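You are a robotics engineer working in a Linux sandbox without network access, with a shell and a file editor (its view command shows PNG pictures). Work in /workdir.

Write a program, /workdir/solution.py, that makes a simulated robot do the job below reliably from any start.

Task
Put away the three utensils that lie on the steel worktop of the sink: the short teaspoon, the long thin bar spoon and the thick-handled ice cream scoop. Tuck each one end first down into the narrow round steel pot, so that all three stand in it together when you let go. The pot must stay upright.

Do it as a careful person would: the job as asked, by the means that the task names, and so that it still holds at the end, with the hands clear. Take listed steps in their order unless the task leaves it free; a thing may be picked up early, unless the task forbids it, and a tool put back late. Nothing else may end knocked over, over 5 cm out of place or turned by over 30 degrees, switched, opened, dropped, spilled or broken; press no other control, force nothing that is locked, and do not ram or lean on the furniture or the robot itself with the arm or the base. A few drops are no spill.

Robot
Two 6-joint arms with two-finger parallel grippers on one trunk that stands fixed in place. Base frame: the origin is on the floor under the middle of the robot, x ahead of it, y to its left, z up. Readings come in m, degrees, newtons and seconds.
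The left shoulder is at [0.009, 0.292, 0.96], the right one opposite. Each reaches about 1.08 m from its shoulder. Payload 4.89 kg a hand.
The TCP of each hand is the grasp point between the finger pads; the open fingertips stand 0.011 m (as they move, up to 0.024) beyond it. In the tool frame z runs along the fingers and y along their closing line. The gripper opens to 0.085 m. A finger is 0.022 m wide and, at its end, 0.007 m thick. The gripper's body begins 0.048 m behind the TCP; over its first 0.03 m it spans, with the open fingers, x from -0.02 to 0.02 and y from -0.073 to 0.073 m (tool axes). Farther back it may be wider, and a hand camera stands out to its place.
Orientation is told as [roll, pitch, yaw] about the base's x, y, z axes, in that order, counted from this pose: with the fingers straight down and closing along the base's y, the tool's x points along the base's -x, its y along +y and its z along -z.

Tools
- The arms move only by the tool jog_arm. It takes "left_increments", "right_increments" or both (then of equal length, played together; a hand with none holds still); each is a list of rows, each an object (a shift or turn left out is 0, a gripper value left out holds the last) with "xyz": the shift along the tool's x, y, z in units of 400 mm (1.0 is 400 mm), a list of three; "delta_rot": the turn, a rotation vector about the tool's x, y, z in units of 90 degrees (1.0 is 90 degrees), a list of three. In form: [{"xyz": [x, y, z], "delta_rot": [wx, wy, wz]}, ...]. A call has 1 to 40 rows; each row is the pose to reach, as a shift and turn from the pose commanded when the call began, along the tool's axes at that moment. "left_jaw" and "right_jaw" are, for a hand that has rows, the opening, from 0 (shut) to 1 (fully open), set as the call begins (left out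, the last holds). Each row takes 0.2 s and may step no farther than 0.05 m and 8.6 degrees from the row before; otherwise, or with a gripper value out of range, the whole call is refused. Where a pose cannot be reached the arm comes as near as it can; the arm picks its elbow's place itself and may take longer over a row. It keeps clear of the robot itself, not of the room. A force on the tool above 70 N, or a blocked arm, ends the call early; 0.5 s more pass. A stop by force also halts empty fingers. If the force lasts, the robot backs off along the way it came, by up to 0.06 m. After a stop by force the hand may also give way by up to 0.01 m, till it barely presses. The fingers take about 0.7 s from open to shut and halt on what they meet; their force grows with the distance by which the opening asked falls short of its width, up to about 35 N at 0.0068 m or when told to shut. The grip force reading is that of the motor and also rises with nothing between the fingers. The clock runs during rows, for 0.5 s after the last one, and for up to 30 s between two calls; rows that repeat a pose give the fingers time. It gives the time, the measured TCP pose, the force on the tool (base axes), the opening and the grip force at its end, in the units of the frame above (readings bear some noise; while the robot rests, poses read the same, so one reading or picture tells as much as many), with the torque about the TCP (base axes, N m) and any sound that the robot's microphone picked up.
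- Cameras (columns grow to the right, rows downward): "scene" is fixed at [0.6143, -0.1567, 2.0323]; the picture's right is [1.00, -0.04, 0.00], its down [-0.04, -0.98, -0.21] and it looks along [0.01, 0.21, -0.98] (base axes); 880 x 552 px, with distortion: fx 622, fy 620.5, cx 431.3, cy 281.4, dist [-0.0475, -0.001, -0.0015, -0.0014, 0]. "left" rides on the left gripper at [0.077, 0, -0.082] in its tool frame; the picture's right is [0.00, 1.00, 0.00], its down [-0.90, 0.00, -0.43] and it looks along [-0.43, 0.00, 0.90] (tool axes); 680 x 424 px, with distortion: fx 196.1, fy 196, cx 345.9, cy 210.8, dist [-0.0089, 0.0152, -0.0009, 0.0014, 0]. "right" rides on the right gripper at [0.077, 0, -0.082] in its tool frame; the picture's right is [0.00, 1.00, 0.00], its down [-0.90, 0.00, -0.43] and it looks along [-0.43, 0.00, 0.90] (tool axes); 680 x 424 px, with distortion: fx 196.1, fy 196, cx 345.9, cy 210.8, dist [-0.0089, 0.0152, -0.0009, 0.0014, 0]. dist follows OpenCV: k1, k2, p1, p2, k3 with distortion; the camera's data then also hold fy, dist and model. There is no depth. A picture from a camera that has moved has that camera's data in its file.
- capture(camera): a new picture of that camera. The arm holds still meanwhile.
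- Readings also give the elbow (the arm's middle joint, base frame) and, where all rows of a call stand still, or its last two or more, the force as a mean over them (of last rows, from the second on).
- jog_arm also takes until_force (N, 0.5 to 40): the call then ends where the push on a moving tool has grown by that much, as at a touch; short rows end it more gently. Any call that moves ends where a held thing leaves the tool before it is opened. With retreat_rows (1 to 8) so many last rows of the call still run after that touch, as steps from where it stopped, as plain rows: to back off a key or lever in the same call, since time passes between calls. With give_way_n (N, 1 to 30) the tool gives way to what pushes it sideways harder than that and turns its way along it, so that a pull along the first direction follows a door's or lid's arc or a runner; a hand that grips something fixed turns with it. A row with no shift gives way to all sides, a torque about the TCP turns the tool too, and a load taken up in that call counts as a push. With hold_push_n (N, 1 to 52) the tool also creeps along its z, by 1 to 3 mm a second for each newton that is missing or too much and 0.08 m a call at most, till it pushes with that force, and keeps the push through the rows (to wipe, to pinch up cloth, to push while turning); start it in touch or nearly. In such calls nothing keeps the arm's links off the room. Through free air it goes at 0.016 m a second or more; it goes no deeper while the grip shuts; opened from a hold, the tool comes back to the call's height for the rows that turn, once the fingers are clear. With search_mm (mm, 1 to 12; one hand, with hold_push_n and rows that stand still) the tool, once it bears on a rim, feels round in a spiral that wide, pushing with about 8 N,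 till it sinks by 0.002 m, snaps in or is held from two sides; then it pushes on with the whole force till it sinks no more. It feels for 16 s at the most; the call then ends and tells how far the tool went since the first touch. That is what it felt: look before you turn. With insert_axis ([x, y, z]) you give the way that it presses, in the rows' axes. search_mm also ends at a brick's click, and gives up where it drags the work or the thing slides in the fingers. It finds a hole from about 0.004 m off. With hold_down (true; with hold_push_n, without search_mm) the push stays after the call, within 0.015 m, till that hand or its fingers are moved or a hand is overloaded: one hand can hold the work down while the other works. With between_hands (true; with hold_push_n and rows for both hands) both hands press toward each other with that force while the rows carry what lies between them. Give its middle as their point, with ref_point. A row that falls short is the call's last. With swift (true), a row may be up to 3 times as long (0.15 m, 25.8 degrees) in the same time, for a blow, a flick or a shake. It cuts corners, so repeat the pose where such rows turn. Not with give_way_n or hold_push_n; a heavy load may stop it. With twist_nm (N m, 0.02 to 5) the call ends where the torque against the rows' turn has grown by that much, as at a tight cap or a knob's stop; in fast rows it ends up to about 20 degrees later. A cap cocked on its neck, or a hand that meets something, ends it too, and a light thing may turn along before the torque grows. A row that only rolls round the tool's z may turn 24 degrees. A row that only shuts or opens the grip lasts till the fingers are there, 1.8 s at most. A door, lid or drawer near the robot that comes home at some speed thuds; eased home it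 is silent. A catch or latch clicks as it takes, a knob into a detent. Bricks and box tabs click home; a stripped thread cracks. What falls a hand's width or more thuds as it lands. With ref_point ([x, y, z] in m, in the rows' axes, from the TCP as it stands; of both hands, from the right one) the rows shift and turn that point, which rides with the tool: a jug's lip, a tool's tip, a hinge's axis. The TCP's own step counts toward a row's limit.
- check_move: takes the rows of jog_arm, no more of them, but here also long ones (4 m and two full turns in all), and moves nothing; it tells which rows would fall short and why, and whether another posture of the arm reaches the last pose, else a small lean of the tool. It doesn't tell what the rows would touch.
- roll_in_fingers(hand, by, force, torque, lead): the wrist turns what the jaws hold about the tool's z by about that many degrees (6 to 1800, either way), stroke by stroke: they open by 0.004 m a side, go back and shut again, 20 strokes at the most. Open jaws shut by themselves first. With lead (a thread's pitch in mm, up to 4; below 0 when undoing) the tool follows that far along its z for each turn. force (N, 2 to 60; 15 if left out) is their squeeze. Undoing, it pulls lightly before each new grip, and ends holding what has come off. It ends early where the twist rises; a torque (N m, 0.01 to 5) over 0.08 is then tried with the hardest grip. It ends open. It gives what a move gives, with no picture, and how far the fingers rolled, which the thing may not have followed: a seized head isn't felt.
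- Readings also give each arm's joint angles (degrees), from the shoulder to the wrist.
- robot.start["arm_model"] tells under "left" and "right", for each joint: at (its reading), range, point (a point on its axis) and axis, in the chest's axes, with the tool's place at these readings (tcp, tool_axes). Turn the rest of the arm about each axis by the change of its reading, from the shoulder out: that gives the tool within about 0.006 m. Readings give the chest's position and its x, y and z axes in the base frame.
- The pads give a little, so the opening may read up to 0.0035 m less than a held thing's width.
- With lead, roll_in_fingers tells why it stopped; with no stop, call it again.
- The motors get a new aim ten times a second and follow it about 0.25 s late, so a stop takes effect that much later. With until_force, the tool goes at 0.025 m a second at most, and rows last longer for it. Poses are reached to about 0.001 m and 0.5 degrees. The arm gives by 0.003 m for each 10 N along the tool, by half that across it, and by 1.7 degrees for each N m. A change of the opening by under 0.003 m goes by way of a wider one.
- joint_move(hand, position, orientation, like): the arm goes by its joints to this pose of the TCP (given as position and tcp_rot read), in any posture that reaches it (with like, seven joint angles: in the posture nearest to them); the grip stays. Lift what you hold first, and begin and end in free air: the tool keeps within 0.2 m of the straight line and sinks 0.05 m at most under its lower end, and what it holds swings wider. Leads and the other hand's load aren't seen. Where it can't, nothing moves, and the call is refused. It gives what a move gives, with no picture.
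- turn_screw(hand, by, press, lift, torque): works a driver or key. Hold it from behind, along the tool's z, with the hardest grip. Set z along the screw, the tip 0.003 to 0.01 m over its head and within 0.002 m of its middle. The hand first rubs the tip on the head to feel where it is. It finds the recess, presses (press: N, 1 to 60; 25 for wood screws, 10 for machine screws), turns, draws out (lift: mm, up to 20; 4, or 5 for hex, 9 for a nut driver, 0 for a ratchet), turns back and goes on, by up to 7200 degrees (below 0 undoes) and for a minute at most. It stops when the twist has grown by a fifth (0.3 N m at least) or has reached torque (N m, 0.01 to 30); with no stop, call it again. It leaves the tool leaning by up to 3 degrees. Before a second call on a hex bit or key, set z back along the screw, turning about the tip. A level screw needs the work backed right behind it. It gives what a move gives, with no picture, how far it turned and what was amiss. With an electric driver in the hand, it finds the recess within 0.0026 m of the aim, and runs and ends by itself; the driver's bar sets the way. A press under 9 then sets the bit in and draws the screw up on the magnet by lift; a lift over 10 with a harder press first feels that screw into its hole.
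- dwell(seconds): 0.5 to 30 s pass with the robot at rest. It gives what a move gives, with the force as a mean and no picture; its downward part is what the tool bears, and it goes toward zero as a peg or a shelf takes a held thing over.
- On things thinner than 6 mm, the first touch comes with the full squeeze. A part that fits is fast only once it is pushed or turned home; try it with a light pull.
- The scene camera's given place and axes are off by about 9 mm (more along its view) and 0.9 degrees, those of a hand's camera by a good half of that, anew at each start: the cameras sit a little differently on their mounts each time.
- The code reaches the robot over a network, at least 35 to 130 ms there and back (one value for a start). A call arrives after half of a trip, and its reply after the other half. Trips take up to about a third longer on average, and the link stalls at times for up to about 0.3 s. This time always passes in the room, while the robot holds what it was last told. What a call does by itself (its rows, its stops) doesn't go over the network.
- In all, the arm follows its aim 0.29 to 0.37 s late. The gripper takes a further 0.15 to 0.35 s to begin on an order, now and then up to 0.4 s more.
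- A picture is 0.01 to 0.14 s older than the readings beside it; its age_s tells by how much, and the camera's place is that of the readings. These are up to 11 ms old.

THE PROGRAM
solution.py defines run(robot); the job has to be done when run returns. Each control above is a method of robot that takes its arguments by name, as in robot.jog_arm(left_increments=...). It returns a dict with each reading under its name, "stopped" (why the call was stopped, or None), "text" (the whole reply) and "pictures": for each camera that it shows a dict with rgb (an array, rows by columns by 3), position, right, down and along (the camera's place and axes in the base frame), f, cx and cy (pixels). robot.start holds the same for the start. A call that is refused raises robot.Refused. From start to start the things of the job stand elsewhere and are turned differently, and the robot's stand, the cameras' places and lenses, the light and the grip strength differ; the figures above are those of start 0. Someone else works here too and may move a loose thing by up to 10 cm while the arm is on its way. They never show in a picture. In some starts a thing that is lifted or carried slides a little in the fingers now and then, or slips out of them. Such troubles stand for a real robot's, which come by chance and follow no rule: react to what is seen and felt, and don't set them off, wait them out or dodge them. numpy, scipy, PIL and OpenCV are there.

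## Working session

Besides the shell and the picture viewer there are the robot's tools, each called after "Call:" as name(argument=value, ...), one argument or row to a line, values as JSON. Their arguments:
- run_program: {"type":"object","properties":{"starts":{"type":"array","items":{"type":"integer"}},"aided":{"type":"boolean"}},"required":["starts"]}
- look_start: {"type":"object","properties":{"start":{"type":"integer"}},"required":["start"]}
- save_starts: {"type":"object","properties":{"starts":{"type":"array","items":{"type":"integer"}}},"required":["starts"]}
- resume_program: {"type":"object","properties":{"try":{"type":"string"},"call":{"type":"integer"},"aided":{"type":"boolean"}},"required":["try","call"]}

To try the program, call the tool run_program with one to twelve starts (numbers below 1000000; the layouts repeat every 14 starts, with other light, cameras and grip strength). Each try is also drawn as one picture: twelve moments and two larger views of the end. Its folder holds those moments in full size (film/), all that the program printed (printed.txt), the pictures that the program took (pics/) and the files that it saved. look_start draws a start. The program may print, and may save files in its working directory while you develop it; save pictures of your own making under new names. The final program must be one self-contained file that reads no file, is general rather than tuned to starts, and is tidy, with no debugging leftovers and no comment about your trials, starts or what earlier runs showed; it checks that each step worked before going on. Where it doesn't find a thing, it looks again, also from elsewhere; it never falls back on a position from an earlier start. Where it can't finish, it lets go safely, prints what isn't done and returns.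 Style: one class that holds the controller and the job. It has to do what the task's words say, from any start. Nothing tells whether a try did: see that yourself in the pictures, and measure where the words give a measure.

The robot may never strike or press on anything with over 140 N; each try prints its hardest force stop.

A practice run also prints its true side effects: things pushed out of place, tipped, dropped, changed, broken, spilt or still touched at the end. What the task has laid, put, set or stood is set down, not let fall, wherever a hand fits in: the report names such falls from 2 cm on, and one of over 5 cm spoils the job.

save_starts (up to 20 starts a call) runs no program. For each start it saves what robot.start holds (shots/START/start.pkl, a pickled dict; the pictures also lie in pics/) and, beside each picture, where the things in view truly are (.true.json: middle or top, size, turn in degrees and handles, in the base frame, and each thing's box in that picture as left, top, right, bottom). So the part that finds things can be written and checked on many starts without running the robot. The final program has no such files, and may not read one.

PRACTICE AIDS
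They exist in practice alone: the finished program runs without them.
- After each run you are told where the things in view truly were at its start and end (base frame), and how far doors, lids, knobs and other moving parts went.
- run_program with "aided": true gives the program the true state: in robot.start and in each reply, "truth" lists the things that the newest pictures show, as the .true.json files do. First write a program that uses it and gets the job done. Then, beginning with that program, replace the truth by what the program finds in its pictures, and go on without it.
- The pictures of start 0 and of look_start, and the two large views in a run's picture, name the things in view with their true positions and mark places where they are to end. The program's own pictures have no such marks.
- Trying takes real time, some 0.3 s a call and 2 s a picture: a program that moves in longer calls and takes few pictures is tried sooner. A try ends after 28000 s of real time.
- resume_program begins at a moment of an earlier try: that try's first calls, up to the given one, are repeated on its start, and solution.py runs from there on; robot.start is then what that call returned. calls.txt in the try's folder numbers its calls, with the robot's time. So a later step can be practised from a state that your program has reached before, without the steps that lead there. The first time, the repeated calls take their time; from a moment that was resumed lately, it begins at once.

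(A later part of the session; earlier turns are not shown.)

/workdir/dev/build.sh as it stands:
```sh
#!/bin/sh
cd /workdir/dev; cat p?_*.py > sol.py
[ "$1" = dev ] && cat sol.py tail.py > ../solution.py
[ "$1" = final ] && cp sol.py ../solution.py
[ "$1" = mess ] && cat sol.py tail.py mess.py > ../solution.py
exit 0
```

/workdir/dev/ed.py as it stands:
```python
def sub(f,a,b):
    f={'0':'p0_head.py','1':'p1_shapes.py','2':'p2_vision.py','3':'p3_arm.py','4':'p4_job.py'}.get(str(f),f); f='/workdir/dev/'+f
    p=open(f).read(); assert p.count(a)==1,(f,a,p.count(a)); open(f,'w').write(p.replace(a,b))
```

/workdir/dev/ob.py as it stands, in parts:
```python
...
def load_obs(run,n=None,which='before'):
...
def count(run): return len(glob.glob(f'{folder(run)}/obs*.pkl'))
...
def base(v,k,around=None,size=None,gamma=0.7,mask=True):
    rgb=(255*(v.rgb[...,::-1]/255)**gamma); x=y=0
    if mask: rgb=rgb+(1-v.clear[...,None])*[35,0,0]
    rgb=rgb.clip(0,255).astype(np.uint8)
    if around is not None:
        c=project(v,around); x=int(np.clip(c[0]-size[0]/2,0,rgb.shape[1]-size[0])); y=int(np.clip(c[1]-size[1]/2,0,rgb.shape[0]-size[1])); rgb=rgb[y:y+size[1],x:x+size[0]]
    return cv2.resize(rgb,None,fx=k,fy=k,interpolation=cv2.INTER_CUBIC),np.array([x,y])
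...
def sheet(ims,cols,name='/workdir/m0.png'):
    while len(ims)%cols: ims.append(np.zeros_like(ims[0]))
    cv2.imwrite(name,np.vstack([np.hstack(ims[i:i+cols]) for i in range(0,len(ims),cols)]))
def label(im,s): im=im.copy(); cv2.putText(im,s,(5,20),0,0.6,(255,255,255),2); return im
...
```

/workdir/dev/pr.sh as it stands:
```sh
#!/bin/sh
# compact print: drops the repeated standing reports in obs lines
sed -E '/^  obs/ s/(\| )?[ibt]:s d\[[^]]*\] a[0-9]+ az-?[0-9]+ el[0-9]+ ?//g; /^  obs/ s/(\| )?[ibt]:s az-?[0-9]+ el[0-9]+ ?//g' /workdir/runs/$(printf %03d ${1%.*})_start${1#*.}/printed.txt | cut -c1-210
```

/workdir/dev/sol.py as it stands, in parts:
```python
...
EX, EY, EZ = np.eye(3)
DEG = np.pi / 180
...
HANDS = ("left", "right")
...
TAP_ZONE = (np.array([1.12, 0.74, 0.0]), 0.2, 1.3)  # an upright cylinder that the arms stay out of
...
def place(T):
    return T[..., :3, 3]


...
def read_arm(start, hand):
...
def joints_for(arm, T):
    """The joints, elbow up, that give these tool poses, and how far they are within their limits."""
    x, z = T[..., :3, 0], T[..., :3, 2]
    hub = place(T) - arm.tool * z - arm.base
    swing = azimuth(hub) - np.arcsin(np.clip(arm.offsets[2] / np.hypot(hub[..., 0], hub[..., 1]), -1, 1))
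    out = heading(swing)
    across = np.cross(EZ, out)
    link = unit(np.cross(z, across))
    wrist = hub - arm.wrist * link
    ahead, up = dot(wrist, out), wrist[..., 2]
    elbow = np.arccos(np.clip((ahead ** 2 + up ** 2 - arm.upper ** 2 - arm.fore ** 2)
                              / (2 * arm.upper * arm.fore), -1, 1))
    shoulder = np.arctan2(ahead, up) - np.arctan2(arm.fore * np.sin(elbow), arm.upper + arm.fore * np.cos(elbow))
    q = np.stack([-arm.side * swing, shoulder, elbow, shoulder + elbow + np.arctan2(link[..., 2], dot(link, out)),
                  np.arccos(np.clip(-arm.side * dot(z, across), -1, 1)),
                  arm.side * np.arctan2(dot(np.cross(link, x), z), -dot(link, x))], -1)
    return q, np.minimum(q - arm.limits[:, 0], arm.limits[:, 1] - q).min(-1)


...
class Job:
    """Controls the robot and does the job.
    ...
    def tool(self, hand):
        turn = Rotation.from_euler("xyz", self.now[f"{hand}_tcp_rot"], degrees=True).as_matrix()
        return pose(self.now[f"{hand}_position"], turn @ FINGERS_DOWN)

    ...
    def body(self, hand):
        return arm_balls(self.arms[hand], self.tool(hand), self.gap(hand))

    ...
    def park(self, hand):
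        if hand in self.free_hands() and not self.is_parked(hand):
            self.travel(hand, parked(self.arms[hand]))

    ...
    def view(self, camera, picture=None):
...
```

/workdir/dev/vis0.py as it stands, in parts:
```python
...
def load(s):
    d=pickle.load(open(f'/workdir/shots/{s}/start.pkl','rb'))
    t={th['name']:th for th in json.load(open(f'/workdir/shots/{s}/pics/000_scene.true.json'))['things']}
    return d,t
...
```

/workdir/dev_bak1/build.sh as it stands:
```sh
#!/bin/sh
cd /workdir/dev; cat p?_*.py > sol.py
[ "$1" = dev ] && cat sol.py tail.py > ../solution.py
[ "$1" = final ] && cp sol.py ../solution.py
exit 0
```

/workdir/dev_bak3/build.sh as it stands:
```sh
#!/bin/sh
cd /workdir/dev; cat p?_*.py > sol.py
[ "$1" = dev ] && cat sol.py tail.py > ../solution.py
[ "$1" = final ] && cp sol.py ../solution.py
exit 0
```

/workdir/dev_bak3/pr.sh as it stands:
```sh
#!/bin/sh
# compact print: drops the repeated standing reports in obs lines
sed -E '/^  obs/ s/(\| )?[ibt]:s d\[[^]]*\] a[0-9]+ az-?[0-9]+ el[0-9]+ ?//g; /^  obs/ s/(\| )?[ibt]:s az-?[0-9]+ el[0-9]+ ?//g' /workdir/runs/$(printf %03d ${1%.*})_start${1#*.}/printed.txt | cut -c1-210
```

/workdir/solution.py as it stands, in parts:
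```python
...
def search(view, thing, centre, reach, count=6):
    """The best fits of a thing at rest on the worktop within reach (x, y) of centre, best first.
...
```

Call:
resume_program(
  try="runs/027_start12",
  call=15,
  aided=true,
)

```text
start 12: the program ran to its end; ended at 56 s after 4 calls; force stops 0; side effects: none; picture: runs/028_start12/film.png
truly, at the start (base frame, m): ice cream scoop middle [0.792, -0.261, 0.923], turned -121.0 degrees; steel spoon pot middle [0.667, 0.118, 0.96], turned -27.0 degrees; teaspoon middle [0.717, 0.282, 0.917], turned 155.0 degrees; bar spoon middle [0.664, -0.14, 0.914], turned 89.0 degrees
truly, at the end (base frame, m): ice cream scoop middle [0.792, -0.261, 0.923], turned -121.0 degrees; steel spoon pot middle [0.667, 0.118, 0.96], turned -27.0 degrees; teaspoon middle [0.765, 0.175, 0.917], turned -24.0 degrees; bar spoon middle [0.664, -0.14, 0.914], turned 89.0 degrees; top sink unit drawer middle [0.875, -0.08, 0.787], slid to 0.0 (shut 0.0, open 0.475)
truly, parts that move: top sink unit drawer slides from 0 (shut) to 475 (open) mm: 0 at the start, 0 to 0 on the way, 0 at the end; spray bottle trigger turns from 0 (shut) to 20 (open) degrees: -0 at the start, -0 to -0 on the way, -0 at the end
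{'left_position': [0.8461, 0.2005, 1.0401], 'left_tcp_rot': [-69.8, 0.2, -15.0], 'left_force': [0.1, 0.2, -0.1], 'left_mean force': [-0.12, -0.05, -0.1], 'left_wrist_torque': [0.02, 0.01, 0.02], 'left_finger_gap': 0.0501, 'left_grasp_force': 0.1, 'left_joint angles': [-9.1, 63.0, 0.0, 20.3, 35.2, 31.1, -52.3], 'left_elbow': [0.4331, 0.4728, 1.1532], "left joints allow a turn about the tool's z of": [120.0, -220.0]}
CHECK left hand would fall short: row 5, 6, 7, 8 (row 5: joint 3 at its end (1 is at the shoulder); short by 0.014 m and 0.0 degrees; no clear posture reaches the last pose from here; it does with the tool turned by [9.0, -6.0, 10.0] degrees about the base axes)
JOG 8 None [0.853, 0.2338, 1.0517] [-69.7, 0.2, -14.8] [-11.3, 70.8, 0.0, 2.5, 23.3, 32.7, -54.5] [0.4556, 0.4879, 1.0995]
time: 54.2
left_position: [0.853, 0.2338, 1.0517]
left_tcp_rot: [-69.7, 0.2, -14.8]
left_force: [-0.1, 0.6, -0.2]
left_wrist_torque: [0.04, 0.02, -0.02]
left_finger_gap: 0.0501
left_grasp_force: 0.1
left_joint angles: [-11.3, 70.8, 0.0, 2.5, 23.3, 32.7, -54.5]
left_elbow: [0.4556, 0.4879, 1.0995]
left hand out of reach, approached as far as the arm can: row 5 (row 5: joint 3 at its end (1 is at th
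the left hand did not get there: it fell short
CHECK left hand would fall short: row 3, 4, 5, 6, 7, 8, 9 (row 3: joint 3 at its end (1 is at the shoulder); short by 0.014 m and 0.0 degrees; no clear posture reaches the last pose from here; it does with the tool turned by [-1.0, -5.0, 14.0] degrees about the base axes)
JOG 9 None [0.8491, 0.2323, 1.0713] [-69.5, 0.1, -14.4] [-11.3, 70.0, 0.0, 1.1, 21.9, 32.4, -53.9] [0.4507, 0.4935, 1.104]
time: 55.6
left_position: [0.8491, 0.2323, 1.0713]
left_tcp_rot: [-69.5, 0.1, -14.4]
left_force: [0.2, 0.1, 0.4]
left_wrist_torque: [0.0, 0.01, 0.02]
left_finger_gap: 0.0501
left_grasp_force: 0.0
left_joint angles: [-11.3, 70.0, 0.0, 1.1, 21.9, 32.4, -53.9]
left_elbow: [0.4507, 0.4935, 1.104]
left hand out of reach, approached as far as the arm can: row 3 (row 3: joint 3 at its end (1 is at the sh
the left hand did not get there: it fell short
```

```bash
cd /workdir/dev; cat > _e.py <<'E'
from ed import sub
sub(3,'''    elbow = np.arccos(np.clip((ahead ** 2 + up ** 2 - arm.upper ** 2 - arm.fore ** 2)
                              / (2 * arm.upper * arm.fore), -1, 1))
''','''    stretch = (ahead ** 2 + up ** 2 - arm.upper ** 2 - arm.fore ** 2) / (2 * arm.upper * arm.fore)
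    elbow, out_of_reach = np.arccos(np.clip(stretch, -1, 1)), 10 * np.maximum(stretch - 1, 0)
''')
sub(3,'''arm.limits[:, 1] - q).min(-1)
''','''arm.limits[:, 1] - q).min(-1) - out_of_reach
''')
sub('tail.py','''_H = {''','''_log = open('log.txt', 'w', buffering=1); _print = print
def print(*a):
    _print(*a, file=_log)
    if isinstance(a[0], Exception) or str(a[0]).startswith(('Not', 'END', 'Trace')): _print(*a)
_H = {''')
E
python _e.py; sed -i 's#/printed.txt | cut#/log.txt | cut#' pr.sh; ./build.sh none; cat > /tmp/probe_tail.py <<'E'

def run(robot):
    import pickle
    job = Job.__new__(Job); job.now = robot.start; job.robot = robot; job.load = None
    job.arms = ARMS; job.rng = np.random.default_rng(0); job.trail = {h: [] for h in HANDS}
    job.room = lambda hand=None, without=None: Record(posts=[TAP_ZONE, (np.array([0.667, 0.118, 0.91]), 0.04, 1.01)], pot=None, balls=[job.body('right')])
    for i in range(3):
        print('slack', joints_for(job.arms['left'], job.tool('left'))[1] / DEG)
        try: job.park('left'); print('parked', job.now['left_position']); break
        except RuntimeError as e: print(e)
E
python - <<'E'
import sys,pickle; sys.path.insert(0,'/workdir/dev')
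from sol import *
s=pickle.load(open('/workdir/shots/12/start.pkl','rb'))
d={k:s[k] for k in('arm_model','chest position')}
open('/tmp/arms.py','w').write(f"\nARMS = {{h: read_arm({d!r}, h) for h in HANDS}}\n")
E
cat sol.py /tmp/arms.py /tmp/probe_tail.py > ../solution.py; python -c "import sys; sys.path.insert(0,'/workdir'); import solution"
```

```text
(no output)
```

Call:
resume_program(
  try="runs/027_start12",
  call=18,
  aided=true,
)

```text
start 12: the program ran to its end; ended at 62 s after 1 calls; force stops 0; side effects: none; picture: runs/029_start12/film.png
truly, at the start (base frame, m): ice cream scoop middle [0.792, -0.261, 0.923], turned -121.0 degrees; steel spoon pot middle [0.667, 0.118, 0.96], turned -27.0 degrees; teaspoon middle [0.717, 0.282, 0.917], turned 155.0 degrees; bar spoon middle [0.664, -0.14, 0.914], turned 89.0 degrees
truly, at the end (base frame, m): ice cream scoop middle [0.792, -0.261, 0.923], turned -121.0 degrees; steel spoon pot middle [0.667, 0.118, 0.96], turned -27.0 degrees; teaspoon middle [0.765, 0.175, 0.917], turned -24.0 degrees; bar spoon middle [0.664, -0.14, 0.914], turned 89.0 degrees
truly, parts that move: top sink unit drawer slides from 0 (shut) to 475 (open) mm: 0 at the start, 0 to 0 on the way, 0 at the end; spray bottle trigger turns from 0 (shut) to 20 (open) degrees: -0 at the start, -0 to -0 on the way, -0 at the end
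slack -11.091711139869087
parked [0.3805, 0.449, 1.2519]
```

```bash
cd /workdir/dev; ./build.sh dev; awk 'length>120' p?_*.py
```

```text
(no output)
```

Call:
run_program(
  starts=[54,55,56,57,58,59,60,61,62,63,64,65],
  aided=false,
)

```text
start 54: the program ran to its end; ended at 342 s after 95 calls; force stops 0; side effects: none; picture: runs/030_start54/film.png
truly, at the start (base frame, m): ice cream scoop middle [0.792, -0.261, 0.923], turned -121.0 degrees; steel spoon pot middle [0.667, 0.118, 0.96], turned -27.0 degrees; teaspoon middle [0.717, 0.282, 0.917], turned 155.0 degrees; bar spoon middle [0.664, -0.14, 0.914], turned 89.0 degrees
truly, at the end (base frame, m): ice cream scoop middle [0.687, 0.118, 0.998], turned 0.0 degrees; steel spoon pot middle [0.667, 0.118, 0.96], turned -27.0 degrees; teaspoon middle [0.669, 0.136, 0.979], turned 2.0 degrees; bar spoon middle [0.706, 0.1, 1.045], turned 1.0 degrees
truly, parts that move: top sink unit drawer slides from 0 (shut) to 475 (open) mm: 0 at the start, 0 to 0 on the way, 0 at the end; spray bottle trigger turns from 0 (shut) to 20 (open) degrees: -0 at the start, -0 to -0 on the way, -0 at the end; second sink unit drawer slides from 0 (shut) to 475 (open) mm: 0 at the start, 0 to 0 on the way, 0 at the end
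the ice cream scoop lies otherwise than planned for
END t 341.9 cpu 146 {'pot': 'lying', 'ice cream scoop': 'standing', 'bar spoon': 'standing', 'teaspoon': 'standing'}

start 55: the program ran to its end; ended at 467 s after 150 calls; force stops 0; side effects: none; picture: runs/030_start55/film.png
truly, at the start (base frame, m): ice cream scoop middle [0.875, 0.022, 0.923], turned -32.0 degrees; steel spoon pot middle [0.995, 0.19, 0.96], turned -114.0 degrees; teaspoon middle [0.661, 0.256, 0.917], turned 63.0 degrees; bar spoon middle [0.697, 0.025, 0.914], turned 78.0 degrees
truly, at the end (base frame, m): ice cream scoop middle [1.015, 0.183, 0.999], turned -1.0 degrees; steel spoon pot middle [0.995, 0.187, 0.96], turned -112.0 degrees; teaspoon middle [1.008, 0.166, 0.986], turned -56.0 degrees; bar spoon middle [1.036, 0.206, 1.042], turned 4.0 degrees
truly, parts that move: top sink unit drawer slides from 0 (shut) to 475 (open) mm: 0 at the start, 0 to 0 on the way, 0 at the end; spray bottle trigger turns from 0 (shut) to 20 (open) degrees: -0 at the start, -0 to -0 on the way, -0 at the end; second sink unit drawer slides from 0 (shut) to 475 (open) mm: 0 at the start, 0 to 0 on the way, 0 at the end; third sink unit drawer slides from 0 (shut) to 475 (open) mm: 0 at the start, 0 to 0 on the way, 0 at the end
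the ice cream scoop lies otherwise than planned for
the teaspoon slipped out
the teaspoon slipped out
END t 466.7 cpu 179 {'pot': 'lying', 'ice cream scoop': 'standing', 'bar spoon': 'standing', 'teaspoon': 'standing'}

start 56: the program ran to its end; ended at 355 s after 97 calls; force stops 0; side effects: none; picture: runs/030_start56/film.png
truly, at the start (base frame, m): ice cream scoop middle [0.874, -0.265, 0.923], turned -179.0 degrees; steel spoon pot middle [0.846, -0.108, 0.96], turned -103.0 degrees; teaspoon middle [0.753, 0.303, 0.917], turned 127.0 degrees; bar spoon middle [0.738, -0.04, 0.914], turned 104.0 degrees
truly, at the end (base frame, m): ice cream scoop middle [0.865, -0.115, 0.999], turned -15.0 degrees; steel spoon pot middle [0.846, -0.108, 0.96], turned -103.0 degrees; teaspoon middle [0.847, -0.131, 0.992], turned -22.0 degrees; bar spoon middle [0.89, -0.098, 1.043], turned -11.0 degrees
truly, parts that move: spray bottle trigger turns from 0 (shut) to 20 (open) degrees: -0 at the start, -0 to -0 on the way, -0 at the end; top sink unit drawer slides from 0 (shut) to 475 (open) mm: 0 at the start, 0 to 0 on the way, 0 at the end; second sink unit drawer slides from 0 (shut) to 475 (open) mm: 0 at the start, 0 to 0 on the way, 0 at the end
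END t 354.7 cpu 140 {'pot': 'lying', 'ice cream scoop': 'standing', 'bar spoon': 'standing', 'teaspoon': 'standing'}

start 57: the program ran to its end; ended at 323 s after 97 calls; force stops 0; side effects: none; picture: runs/030_start57/film.png
truly, at the start (base frame, m): ice cream scoop middle [0.875, -0.051, 0.923], turned 151.0 degrees; steel spoon pot middle [0.931, 0.297, 0.96], turned 30.0 degrees; teaspoon middle [0.712, 0.367, 0.917], turned 149.0 degrees; bar spoon middle [0.652, 0.129, 0.914], turned -84.0 degrees
truly, at the end (base frame, m): ice cream scoop middle [0.952, 0.297, 0.999], turned -11.0 degrees; steel spoon pot middle [0.931, 0.297, 0.96], turned 30.0 degrees; teaspoon middle [0.937, 0.319, 0.981], turned 5.0 degrees; bar spoon middle [0.968, 0.271, 1.042], turned -14.0 degrees
truly, parts that move: spray bottle trigger turns from 0 (shut) to 20 (open) degrees: -0 at the start, -0 to -0 on the way, -0 at the end; tap spout turns from 0 (shut) to 60 (open) degrees: 0 at the start, 0 to 0 on the way, 0 at the end; tap lever turns from 0 (shut) to 40 (open) degrees: 0 at the start, 0 to 0 on the way, 0 at the end; top sink unit drawer slides from 0 (shut) to 475 (open) mm: 0 at the start, 0 to 0 on the way, 0 at the end; second sink unit drawer slides from 0 (shut) to 475 (open) mm: 0 at the start, 0 to 0 on the way, 0 at the end; third sink unit drawer slides from 0 (shut) to 475 (open) mm: 0 at the start, 0 to 0 on the way, 0 at the end
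END t 323.4 cpu 122 {'pot': 'lying', 'ice cream scoop': 'standing', 'bar spoon': 'standing', 'teaspoon': 'standing'}

start 58: the program ran to its end; ended at 409 s after 113 calls; force stops 0; side effects: none; picture: runs/030_start58/film.png
truly, at the start (base frame, m): ice cream scoop middle [0.819, -0.25, 0.923], turned -110.0 degrees; steel spoon pot middle [0.841, 0.101, 0.96], turned 139.0 degrees; teaspoon middle [0.771, 0.261, 0.917], turned 67.0 degrees; bar spoon middle [0.68, -0.004, 0.914], turned -67.0 degrees
truly, at the end (base frame, m): ice cream scoop middle [0.862, 0.1, 0.999], turned -13.0 degrees; steel spoon pot middle [0.841, 0.101, 0.96], turned 140.0 degrees; teaspoon middle [0.849, 0.12, 0.98], turned -16.0 degrees; bar spoon middle [0.878, 0.074, 1.041], turned -17.0 degrees
truly, parts that move: top sink unit drawer slides from 0 (shut) to 475 (open) mm: 0 at the start, 0 to 0 on the way, 0 at the end; second sink unit drawer slides from 0 (shut) to 475 (open) mm: 0 at the start, 0 to 0 on the way, 0 at the end; spray bottle trigger turns from 0 (shut) to 20 (open) degrees: -0 at the start, -0 to -0 on the way, -0 at the end
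the ice cream scoop slipped out
the ice cream scoop lies otherwise than planned for
END t 409.2 cpu 180 {'pot': 'lying', 'ice cream scoop': 'standing', 'bar spoon': 'standing', 'teaspoon': 'standing'}

start 59: the program ran to its end; ended at 356 s after 101 calls; force stops 0; side effects: none; picture: runs/030_start59/film.png
truly, at the start (base frame, m): ice cream scoop middle [0.771, -0.209, 0.923], turned 118.0 degrees; steel spoon pot middle [0.684, 0.081, 0.96], turned 58.0 degrees; teaspoon middle [0.958, 0.178, 0.917], turned 22.0 degrees; bar spoon middle [0.634, -0.153, 0.914], turned 98.0 degrees
truly, at the end (base frame, m): ice cream scoop middle [0.704, 0.081, 0.998], turned 2.0 degrees; steel spoon pot middle [0.684, 0.081, 0.96], turned 58.0 degrees; teaspoon middle [0.685, 0.099, 0.979], turned 14.0 degrees; bar spoon middle [0.724, 0.062, 1.044], turned 1.0 degrees
truly, parts that move: top sink unit drawer slides from 0 (shut) to 475 (open) mm: 0 at the start, 0 to 0 on the way, 0 at the end; second sink unit drawer slides from 0 (shut) to 475 (open) mm: 0 at the start, 0 to 0 on the way, 0 at the end; spray bottle trigger turns from 0 (shut) to 20 (open) degrees: -0 at the start, -0 to -0 on the way, -0 at the end
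END t 356.4 cpu 135 {'pot': 'lying', 'ice cream scoop': 'standing', 'bar spoon': 'standing', 'teaspoon': 'standing'}

start 60: the program ran to its end; ended at 375 s after 102 calls; force stops 0; side effects: none; picture: runs/030_start60/film.png
truly, at the start (base frame, m): ice cream scoop middle [0.728, -0.235, 0.923], turned -45.0 degrees; steel spoon pot middle [0.897, -0.011, 0.96], turned -173.0 degrees; teaspoon middle [0.85, 0.172, 0.917], turned 107.0 degrees; bar spoon middle [0.717, 0.244, 0.914], turned 65.0 degrees
truly, at the end (base frame, m): ice cream scoop middle [0.909, 0.006, 0.999], turned 57.0 degrees; steel spoon pot middle [0.897, -0.009, 0.96], turned -173.0 degrees; teaspoon middle [0.886, 0.006, 0.981], turned 30.0 degrees; bar spoon middle [0.907, 0.036, 1.041], turned 59.0 degrees
truly, parts that move: spray bottle trigger turns from 0 (shut) to 20 (open) degrees: -0 at the start, -0 to -0 on the way, -0 at the end; top sink unit drawer slides from 0 (shut) to 475 (open) mm: 0 at the start, 0 to 0 on the way, 0 at the end; second sink unit drawer slides from 0 (shut) to 475 (open) mm: 0 at the start, 0 to 0 on the way, 0 at the end
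END t 374.8 cpu 155 {'pot': 'lying', 'ice cream scoop': 'standing', 'bar spoon': 'standing', 'teaspoon': 'standing'}

start 61: the program ran to its end; ended at 455 s after 126 calls; force stops 0; side effects: none; picture: runs/030_start61/film.png
truly, at the start (base frame, m): ice cream scoop middle [0.731, -0.155, 0.923], turned -91.0 degrees; steel spoon pot middle [0.792, 0.165, 0.96], turned 55.0 degrees; teaspoon middle [0.669, 0.309, 0.917], turned -23.0 degrees; bar spoon middle [0.657, 0.039, 0.914], turned 86.0 degrees
truly, at the end (base frame, m): ice cream scoop middle [0.813, 0.168, 0.999], turned 4.0 degrees; steel spoon pot middle [0.793, 0.165, 0.96], turned 55.0 degrees; teaspoon middle [0.794, 0.184, 0.98], turned -1.0 degrees; bar spoon middle [0.834, 0.148, 1.043], turned 0.0 degrees
truly, parts that move: top sink unit drawer slides from 0 (shut) to 475 (open) mm: 0 at the start, 0 to 0 on the way, 0 at the end; second sink unit drawer slides from 0 (shut) to 475 (open) mm: 0 at the start, 0 to 0 on the way, 0 at the end; spray bottle trigger turns from 0 (shut) to 20 (open) degrees: -0 at the start, -0 to -0 on the way, -0 at the end
the teaspoon slipped out
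the teaspoon slipped out
END t 455.4 cpu 202 {'pot': 'lying', 'ice cream scoop': 'standing', 'bar spoon': 'standing', 'teaspoon': 'standing'}

start 62: the program ran to its end; ended at 354 s after 95 calls; force stops 0; side effects: none; picture: runs/030_start62/film.png
truly, at the start (base frame, m): ice cream scoop middle [0.749, 0.113, 0.923], turned -71.0 degrees; steel spoon pot middle [0.873, 0.16, 0.96], turned -165.0 degrees; teaspoon middle [0.701, 0.362, 0.917], turned 140.0 degrees; bar spoon middle [0.832, 0.241, 0.914], turned 179.0 degrees
truly, at the end (base frame, m): ice cream scoop middle [0.893, 0.152, 0.999], turned 0.0 degrees; steel spoon pot middle [0.873, 0.158, 0.96], turned -162.0 degrees; teaspoon middle [0.878, 0.134, 0.982], turned -3.0 degrees; bar spoon middle [0.914, 0.168, 1.046], turned -15.0 degrees
truly, parts that move: top sink unit drawer slides from 0 (shut) to 475 (open) mm: 0 at the start, 0 to 0 on the way, 0 at the end; spray bottle trigger turns from 0 (shut) to 20 (open) degrees: -0 at the start, -0 to -0 on the way, -0 at the end; second sink unit drawer slides from 0 (shut) to 475 (open) mm: 0 at the start, 0 to 0 on the way, 0 at the end
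the ice cream scoop lies otherwise than planned for
END t 354.4 cpu 156 {'pot': 'lying', 'ice cream scoop': 'standing', 'bar spoon': 'standing', 'teaspoon': 'standing'}

start 63: the program ran to its end; ended at 436 s after 134 calls; force stops 0; side effects: none; picture: runs/030_start63/film.png
truly, at the start (base frame, m): ice cream scoop middle [0.683, -0.052, 0.923], turned 122.0 degrees; steel spoon pot middle [0.95, 0.299, 0.96], turned -138.0 degrees; teaspoon middle [0.747, 0.419, 0.917], turned 39.0 degrees; bar spoon middle [0.682, 0.195, 0.914], turned 64.0 degrees
truly, at the end (base frame, m): ice cream scoop middle [0.97, 0.296, 0.998], turned -4.0 degrees; steel spoon pot middle [0.95, 0.299, 0.96], turned -138.0 degrees; teaspoon middle [0.95, 0.28, 0.979], turned -7.0 degrees; bar spoon middle [0.991, 0.315, 1.044], turned -3.0 degrees
truly, parts that move: spray bottle trigger turns from 0 (shut) to 20 (open) degrees: -0 at the start, -0 to -0 on the way, -0 at the end; top sink unit drawer slides from 0 (shut) to 475 (open) mm: 0 at the start, 0 to 0 on the way, 0 at the end; second sink unit drawer slides from 0 (shut) to 475 (open) mm: 0 at the start, 0 to 0 on the way, 0 at the end; tap lever turns from 0 (shut) to 40 (open) degrees: 0 at the start, 0 to 0 on the way, 0 at the end; tap spout turns from 0 (shut) to 60 (open) degrees: 0 at the start, 0 to 0 on the way, 0 at the end
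the ice cream scoop lies otherwise than planned for
the ice cream scoop slipped out
the bar spoon slipped out
END t 435.9 cpu 169 {'pot': 'lying', 'ice cream scoop': 'standing', 'bar spoon': 'standing', 'teaspoon': 'standing'}

start 64: the program ran to its end; ended at 481 s after 125 calls; force stops 0; side effects: none; picture: runs/030_start64/film.png
truly, at the start (base frame, m): ice cream scoop middle [0.879, -0.032, 0.923], turned -73.0 degrees; steel spoon pot middle [0.764, 0.268, 0.96], turned -144.0 degrees; teaspoon middle [0.916, 0.379, 0.918], turned -124.0 degrees; bar spoon middle [0.668, 0.123, 0.914], turned -87.0 degrees
truly, at the end (base frame, m): ice cream scoop middle [0.783, 0.274, 0.999], turned 8.0 degrees; steel spoon pot middle [0.764, 0.266, 0.96], turned -143.0 degrees; teaspoon middle [0.773, 0.244, 0.987], turned -29.0 degrees; bar spoon middle [0.808, 0.256, 1.04], turned 3.0 degrees
truly, parts that move: spray bottle trigger turns from 0 (shut) to 20 (open) degrees: -0 at the start, -0 to -0 on the way, -0 at the end; tap lever turns from 0 (shut) to 40 (open) degrees: 0 at the start, 0 to 0 on the way, 0 at the end; tap spout turns from 0 (shut) to 60 (open) degrees: 0 at the start, 0 to 0 on the way, 0 at the end; top sink unit drawer slides from 0 (shut) to 475 (open) mm: 0 at the start, 0 to 0 on the way, 0 at the end; second sink unit drawer slides from 0 (shut) to 475 (open) mm: 0 at the start, 0 to 0 on the way, 0 at the end
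the ice cream scoop lies otherwise than planned for
END t 481.4 cpu 191 {'pot': 'lying', 'ice cream scoop': 'standing', 'bar spoon': 'standing', 'teaspoon': 'standing'}

start 65: the program ran to its end; ended at 448 s after 123 calls; force stops 0; side effects: none; picture: runs/030_start65/film.png
truly, at the start (base frame, m): ice cream scoop middle [0.848, -0.02, 0.923], turned 111.0 degrees; steel spoon pot middle [0.816, 0.158, 0.96], turned -79.0 degrees; teaspoon middle [0.687, 0.334, 0.917], turned -14.0 degrees; bar spoon middle [0.71, -0.05, 0.914], turned -95.0 degrees
truly, at the end (base frame, m): ice cream scoop middle [0.837, 0.157, 0.999], turned 5.0 degrees; steel spoon pot middle [0.816, 0.157, 0.96], turned -78.0 degrees; teaspoon middle [0.825, 0.136, 0.99], turned 1.0 degrees; bar spoon middle [0.853, 0.177, 1.044], turned 4.0 degrees
truly, parts that move: top sink unit drawer slides from 0 (shut) to 475 (open) mm: 0 at the start, 0 to 0 on the way, 0 at the end; second sink unit drawer slides from 0 (shut) to 475 (open) mm: 0 at the start, 0 to 0 on the way, 0 at the end; spray bottle trigger turns from 0 (shut) to 20 (open) degrees: -0 at the start, -0 to -0 on the way, -0 at the end; tap spout turns from 0 (shut) to 60 (open) degrees: 0 at the start, 0 to 0 on the way, 0 at the end; tap lever turns from 0 (shut) to 40 (open) degrees: 0 at the start, 0 to 0 on the way, 0 at the end
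the ice cream scoop lies otherwise than planned for
the ice cream scoop slipped out
the teaspoon lies otherwise than planned for
END t 447.6 cpu 181 {'pot': 'lying', 'ice cream scoop': 'standing', 'bar spoon': 'standing', 'teaspoon': 'standing'}
```

```bash
cd /workdir/dev; cat > t57.py <<'E'
from ob import *
ims=[]
for run in sys.argv[1:]:
    got=0
    for n in range(count(run)-1,0,-1):
        job,d=load_obs(run,n,'after')
        if d['sought']=='pot' and job.pot.shown:
            v=job.view(d['cam']); im,o=base(v,3,place(job.pot.pose)+0.1*EZ,(140,140),mask=False); ims.append(label(im,f'{run}:{n}')); got+=1
            if got==2: break
sheet(ims[0::2]+ims[1::2],len(ims)//2)
E
python t57.py 30.56 30.65 30.64; for s in 56 65 64; do sh pr.sh 30.$s | tail -7 | cut -c1-150; done
```

```text
    fit009 standing ice 0.62 [0.65, 0.46]  
    fit010 standing bar 0.62 [0.59, 0.63]  
    fit011 standing tea 0.41 [0.39, 0.3]  
  obs020 [94] t=338.7 right  b0.32/0.36
  obs021 [96] t=349.4 right  t0.06/0.30
CHECKED i:s az-14 el63 | b:s az-10 el62 | t:s az-3 el63 truth pot None
END t 354.7 cpu 140 {'pot': 'lying', 'ice cream scoop': 'standing', 'bar spoon': 'standing', 'teaspoon': 'standing'}
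  obs028 [120] t=409.9 left p:l e4  p0.72
    fit009 standing ice 0.56 [0.51, 0.54]  
    fit010 standing bar 0.59 [0.59, 0.53]  
    fit011 standing tea 0.46 [0.43, 0.37]  
  obs029 [122] t=440.9 left  t0.04/0.32
CHECKED i:s az4 el58 | b:s az4 el63 | t:s az3 el56 truth pot None
END t 447.6 cpu 181 {'pot': 'lying', 'ice cream scoop': 'standing', 'bar spoon': 'standing', 'teaspoon': 'standing'}
  obs025 [122] t=441.3 left p:l e4  p0.76
    fit009 standing ice 0.47 [0.43, 0.42]  
    fit010 standing bar 0.55 [0.54, 0.51]  
    fit011 standing tea 0.38 [0.47, 0.11]  
  obs026 [124] t=474.6 left  t0.46/0.55
CHECKED i:s az-16 el66 | b:s az3 el61 | t:s az-28 el57 truth pot None
END t 481.4 cpu 191 {'pot': 'lying', 'ice cream scoop': 'standing', 'bar spoon': 'standing', 'teaspoon': 'standing'}
```

View /workdir/m0.png

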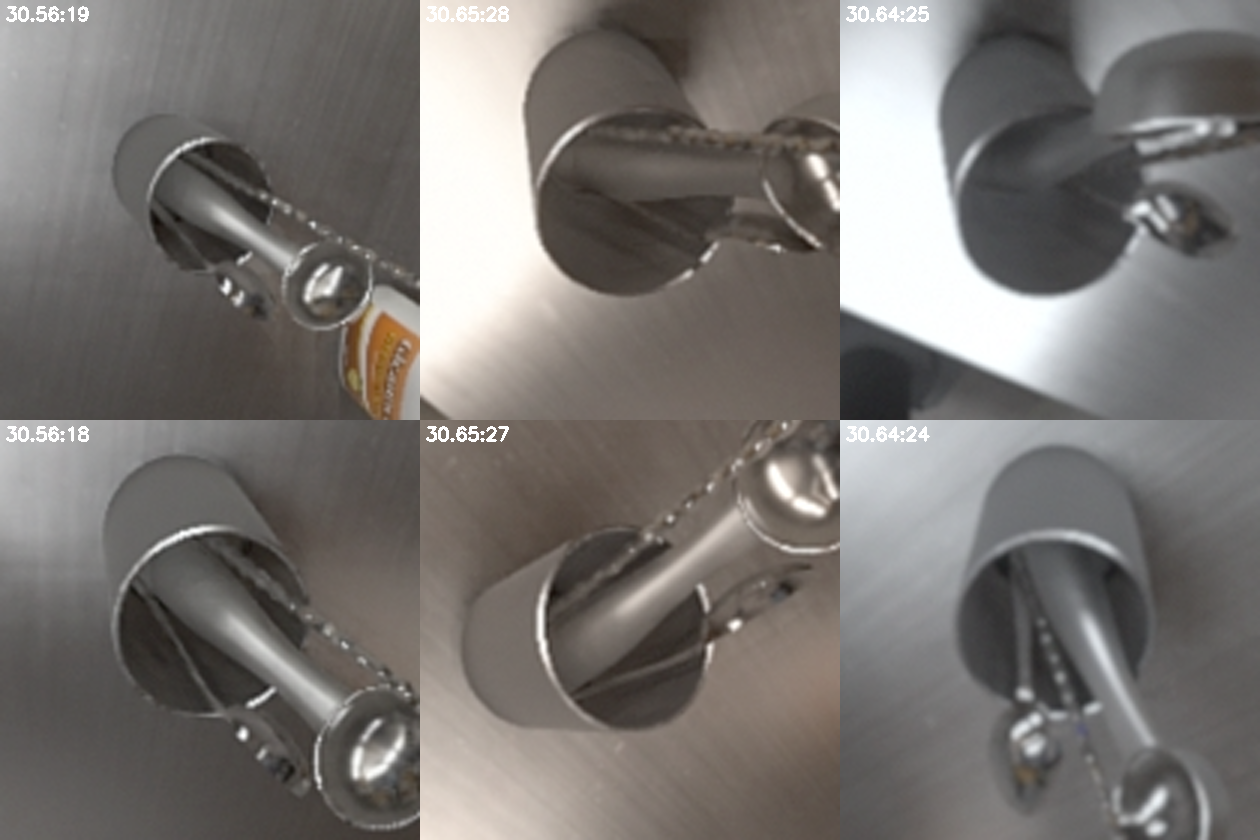

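```bash
cd /workdir/dev; mkdir -p /workdir/dev_bak6; cp p?_*.py /workdir/dev_bak6/; ./build.sh final; cd /workdir; python - <<'E'
import ast,re,collections
src=open('solution.py').read(); t=ast.parse(src)
uses=collections.Counter([n.id for n in ast.walk(t) if isinstance(n,ast.Name) and isinstance(n.ctx,ast.Load)]+[n.attr for n in ast.walk(t) if isinstance(n,ast.Attribute) and isinstance(n.ctx,ast.Load)])
names=[n.name for n in ast.walk(t) if isinstance(n,(ast.FunctionDef,ast.ClassDef))]+[n.id for n in ast.walk(t) if isinstance(n,ast.Name) and isinstance(n.ctx,ast.Store)]+[a.asname or a.name for n in ast.walk(t) if isinstance(n,(ast.Import,ast.ImportFrom)) for a in n.names]+[n.attr for n in ast.walk(t) if isinstance(n,ast.Attribute) and isinstance(n.ctx,ast.Store)]
print('unused',sorted({n for n in names if not uses[n]}))
for f in ast.walk(t):
    if isinstance(f,ast.FunctionDef):
        ld={n.id for n in ast.walk(f) if isinstance(n,ast.Name) and isinstance(n.ctx,ast.Load)}
        un=[a.arg for a in f.args.args if a.arg not in ld]+[n.id for n in ast.walk(f) if isinstance(n,ast.Name) and isinstance(n.ctx,ast.Store) and n.id not in ld and n.id!='_']
        if un: print(f.name,un)
print('classes',[n.name for n in t.body if isinstance(n,ast.ClassDef)],'lines',src.count('\n'),'longest',max(map(len,src.splitlines())))
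print([l.strip() for l in src.splitlines() if re.search(r'print\(|open\(|truth|pickle|TODO|debug|trial',l)])
E
grep -n "#" solution.py | cut -c1-140; tail -c 200 solution.py; md5sum solution.py
```

```text
unused ['_', '__init__']
any_holds ['self']
classes ['Job'] lines 1580 longest 120
['print(trouble)', 'print(trouble)', 'print(f"Not done: the {item.shape.name} is not in the pot.")', 'print(f"Not confirmed: the {item.shape.name} was let go in the pot, but could not be seen there.")']
20:PLAY = 0.02  # what the fingers open beyond a thing's width
24:WORK_CENTRE, WORK_REACH = np.array([0.84, 0.08, WORKTOP]), (0.30, 0.52)  # where things are sought
25:WORK_AREA = [(0.71, -0.22, WORKTOP), (0.95, 0.33, WORKTOP)]  # corners, well within the worktop's edges
26:TAP_ZONE = (np.array([1.12, 0.74, 0.0]), 0.2, 1.3)  # an upright cylinder that the arms stay out of
31:# ---------------------------------------------------------------- geometry
32:# A pose is a 4 x 4 matrix; the functions here also take stacks of them.
99:# ---------------------------------------------------------------- shapes
100:# A utensil's frame: origin under its middle as it lies, x toward the bowl, z up. An outline is a
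101:# set of short strokes; each end of one is (x, y, z, ahead, aside), the last two being offsets at
102:# right angles to the line of sight, which give the contour of a round part from any side.
167:# How each is handled:
168:#   grips         (x, height, width) of the places to hold it by on its way into the pot
169:#   fallen_grips  those that take their place once it may lie face down
170:#   other_grips   further ones that do for shifting it
171:#   tilts, rolls  how far the hand may lean along and across it
172:#   release       the opening that sets it free in the pot
173:#   sink          how far it may slide down from the opening fingers, being too short to reach the
174:#                 pot's floor while they stay above the rim
175:#   shows_at      the score of a fit from which it counts as seen in the pot
208:UTENSILS = (SCOOP, BAR_SPOON, TEASPOON)  # in the order in which they go in
251:# ---------------------------------------------------------------- vision
252:# Polished steel has no colour or brightness of its own, so things are found by the directions
253:# of the edges along their outlines.
472:    propped = np.unique(np.linspace(0, 0.6 * thing.sink, 3))  # a short one may rest on the others
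555:# ---------------------------------------------------------------- arm and room
556:# Joints are in radians: swing, shoulder, elbow, wrist tilt, wrist swivel, wrist roll.
563:    limits[2, 0], limits[4] = 15, (25, 155)  # well away from a stretched elbow and a flat wrist
878:# ---------------------------------------------------------------- the job
880:SURE, LIKELY, FAINT, IN_HAND = 0.6, 0.45, 0.36, 0.3  # scores of a fit
881:CLOSE, NEAR, ROUGH = 0.007, 0.015, 0.035  # how far off a place may be; the scene camera gives a rough one
882:SWAY = 0.12  # how far a load may have swung unseen in the fingers, in radians
902:        self.trail = {hand: [] for hand in HANDS}  # tool poses that the hands have come through
903:        self.pot_views, self.pot_checked = [], False  # since the pot was last touched
904:        self.snags = []  # places in the pot where the load's foot has caught
905:        self.supported = list(WORK_AREA)  # places where the worktop is known to bear things
910:    # ------------------------------------------------------------ what is known
970:    # ------------------------------------------------------------ moving
1025:    # ------------------------------------------------------------ seeing
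1265:    # ------------------------------------------------------------ picking up and laying down
1437:    # ------------------------------------------------------------ into the pot
1512:    # ------------------------------------------------------------ the whole
      self.persist(self.keep_accessible, item, 6)
        for item in 3 * self.utensils:
            self.persist(self.put_away, item, 24)
        self.finish()


def run(robot):
    Job(robot).run()
589d0853f6f2e0481b519aff99788cff  solution.py
```

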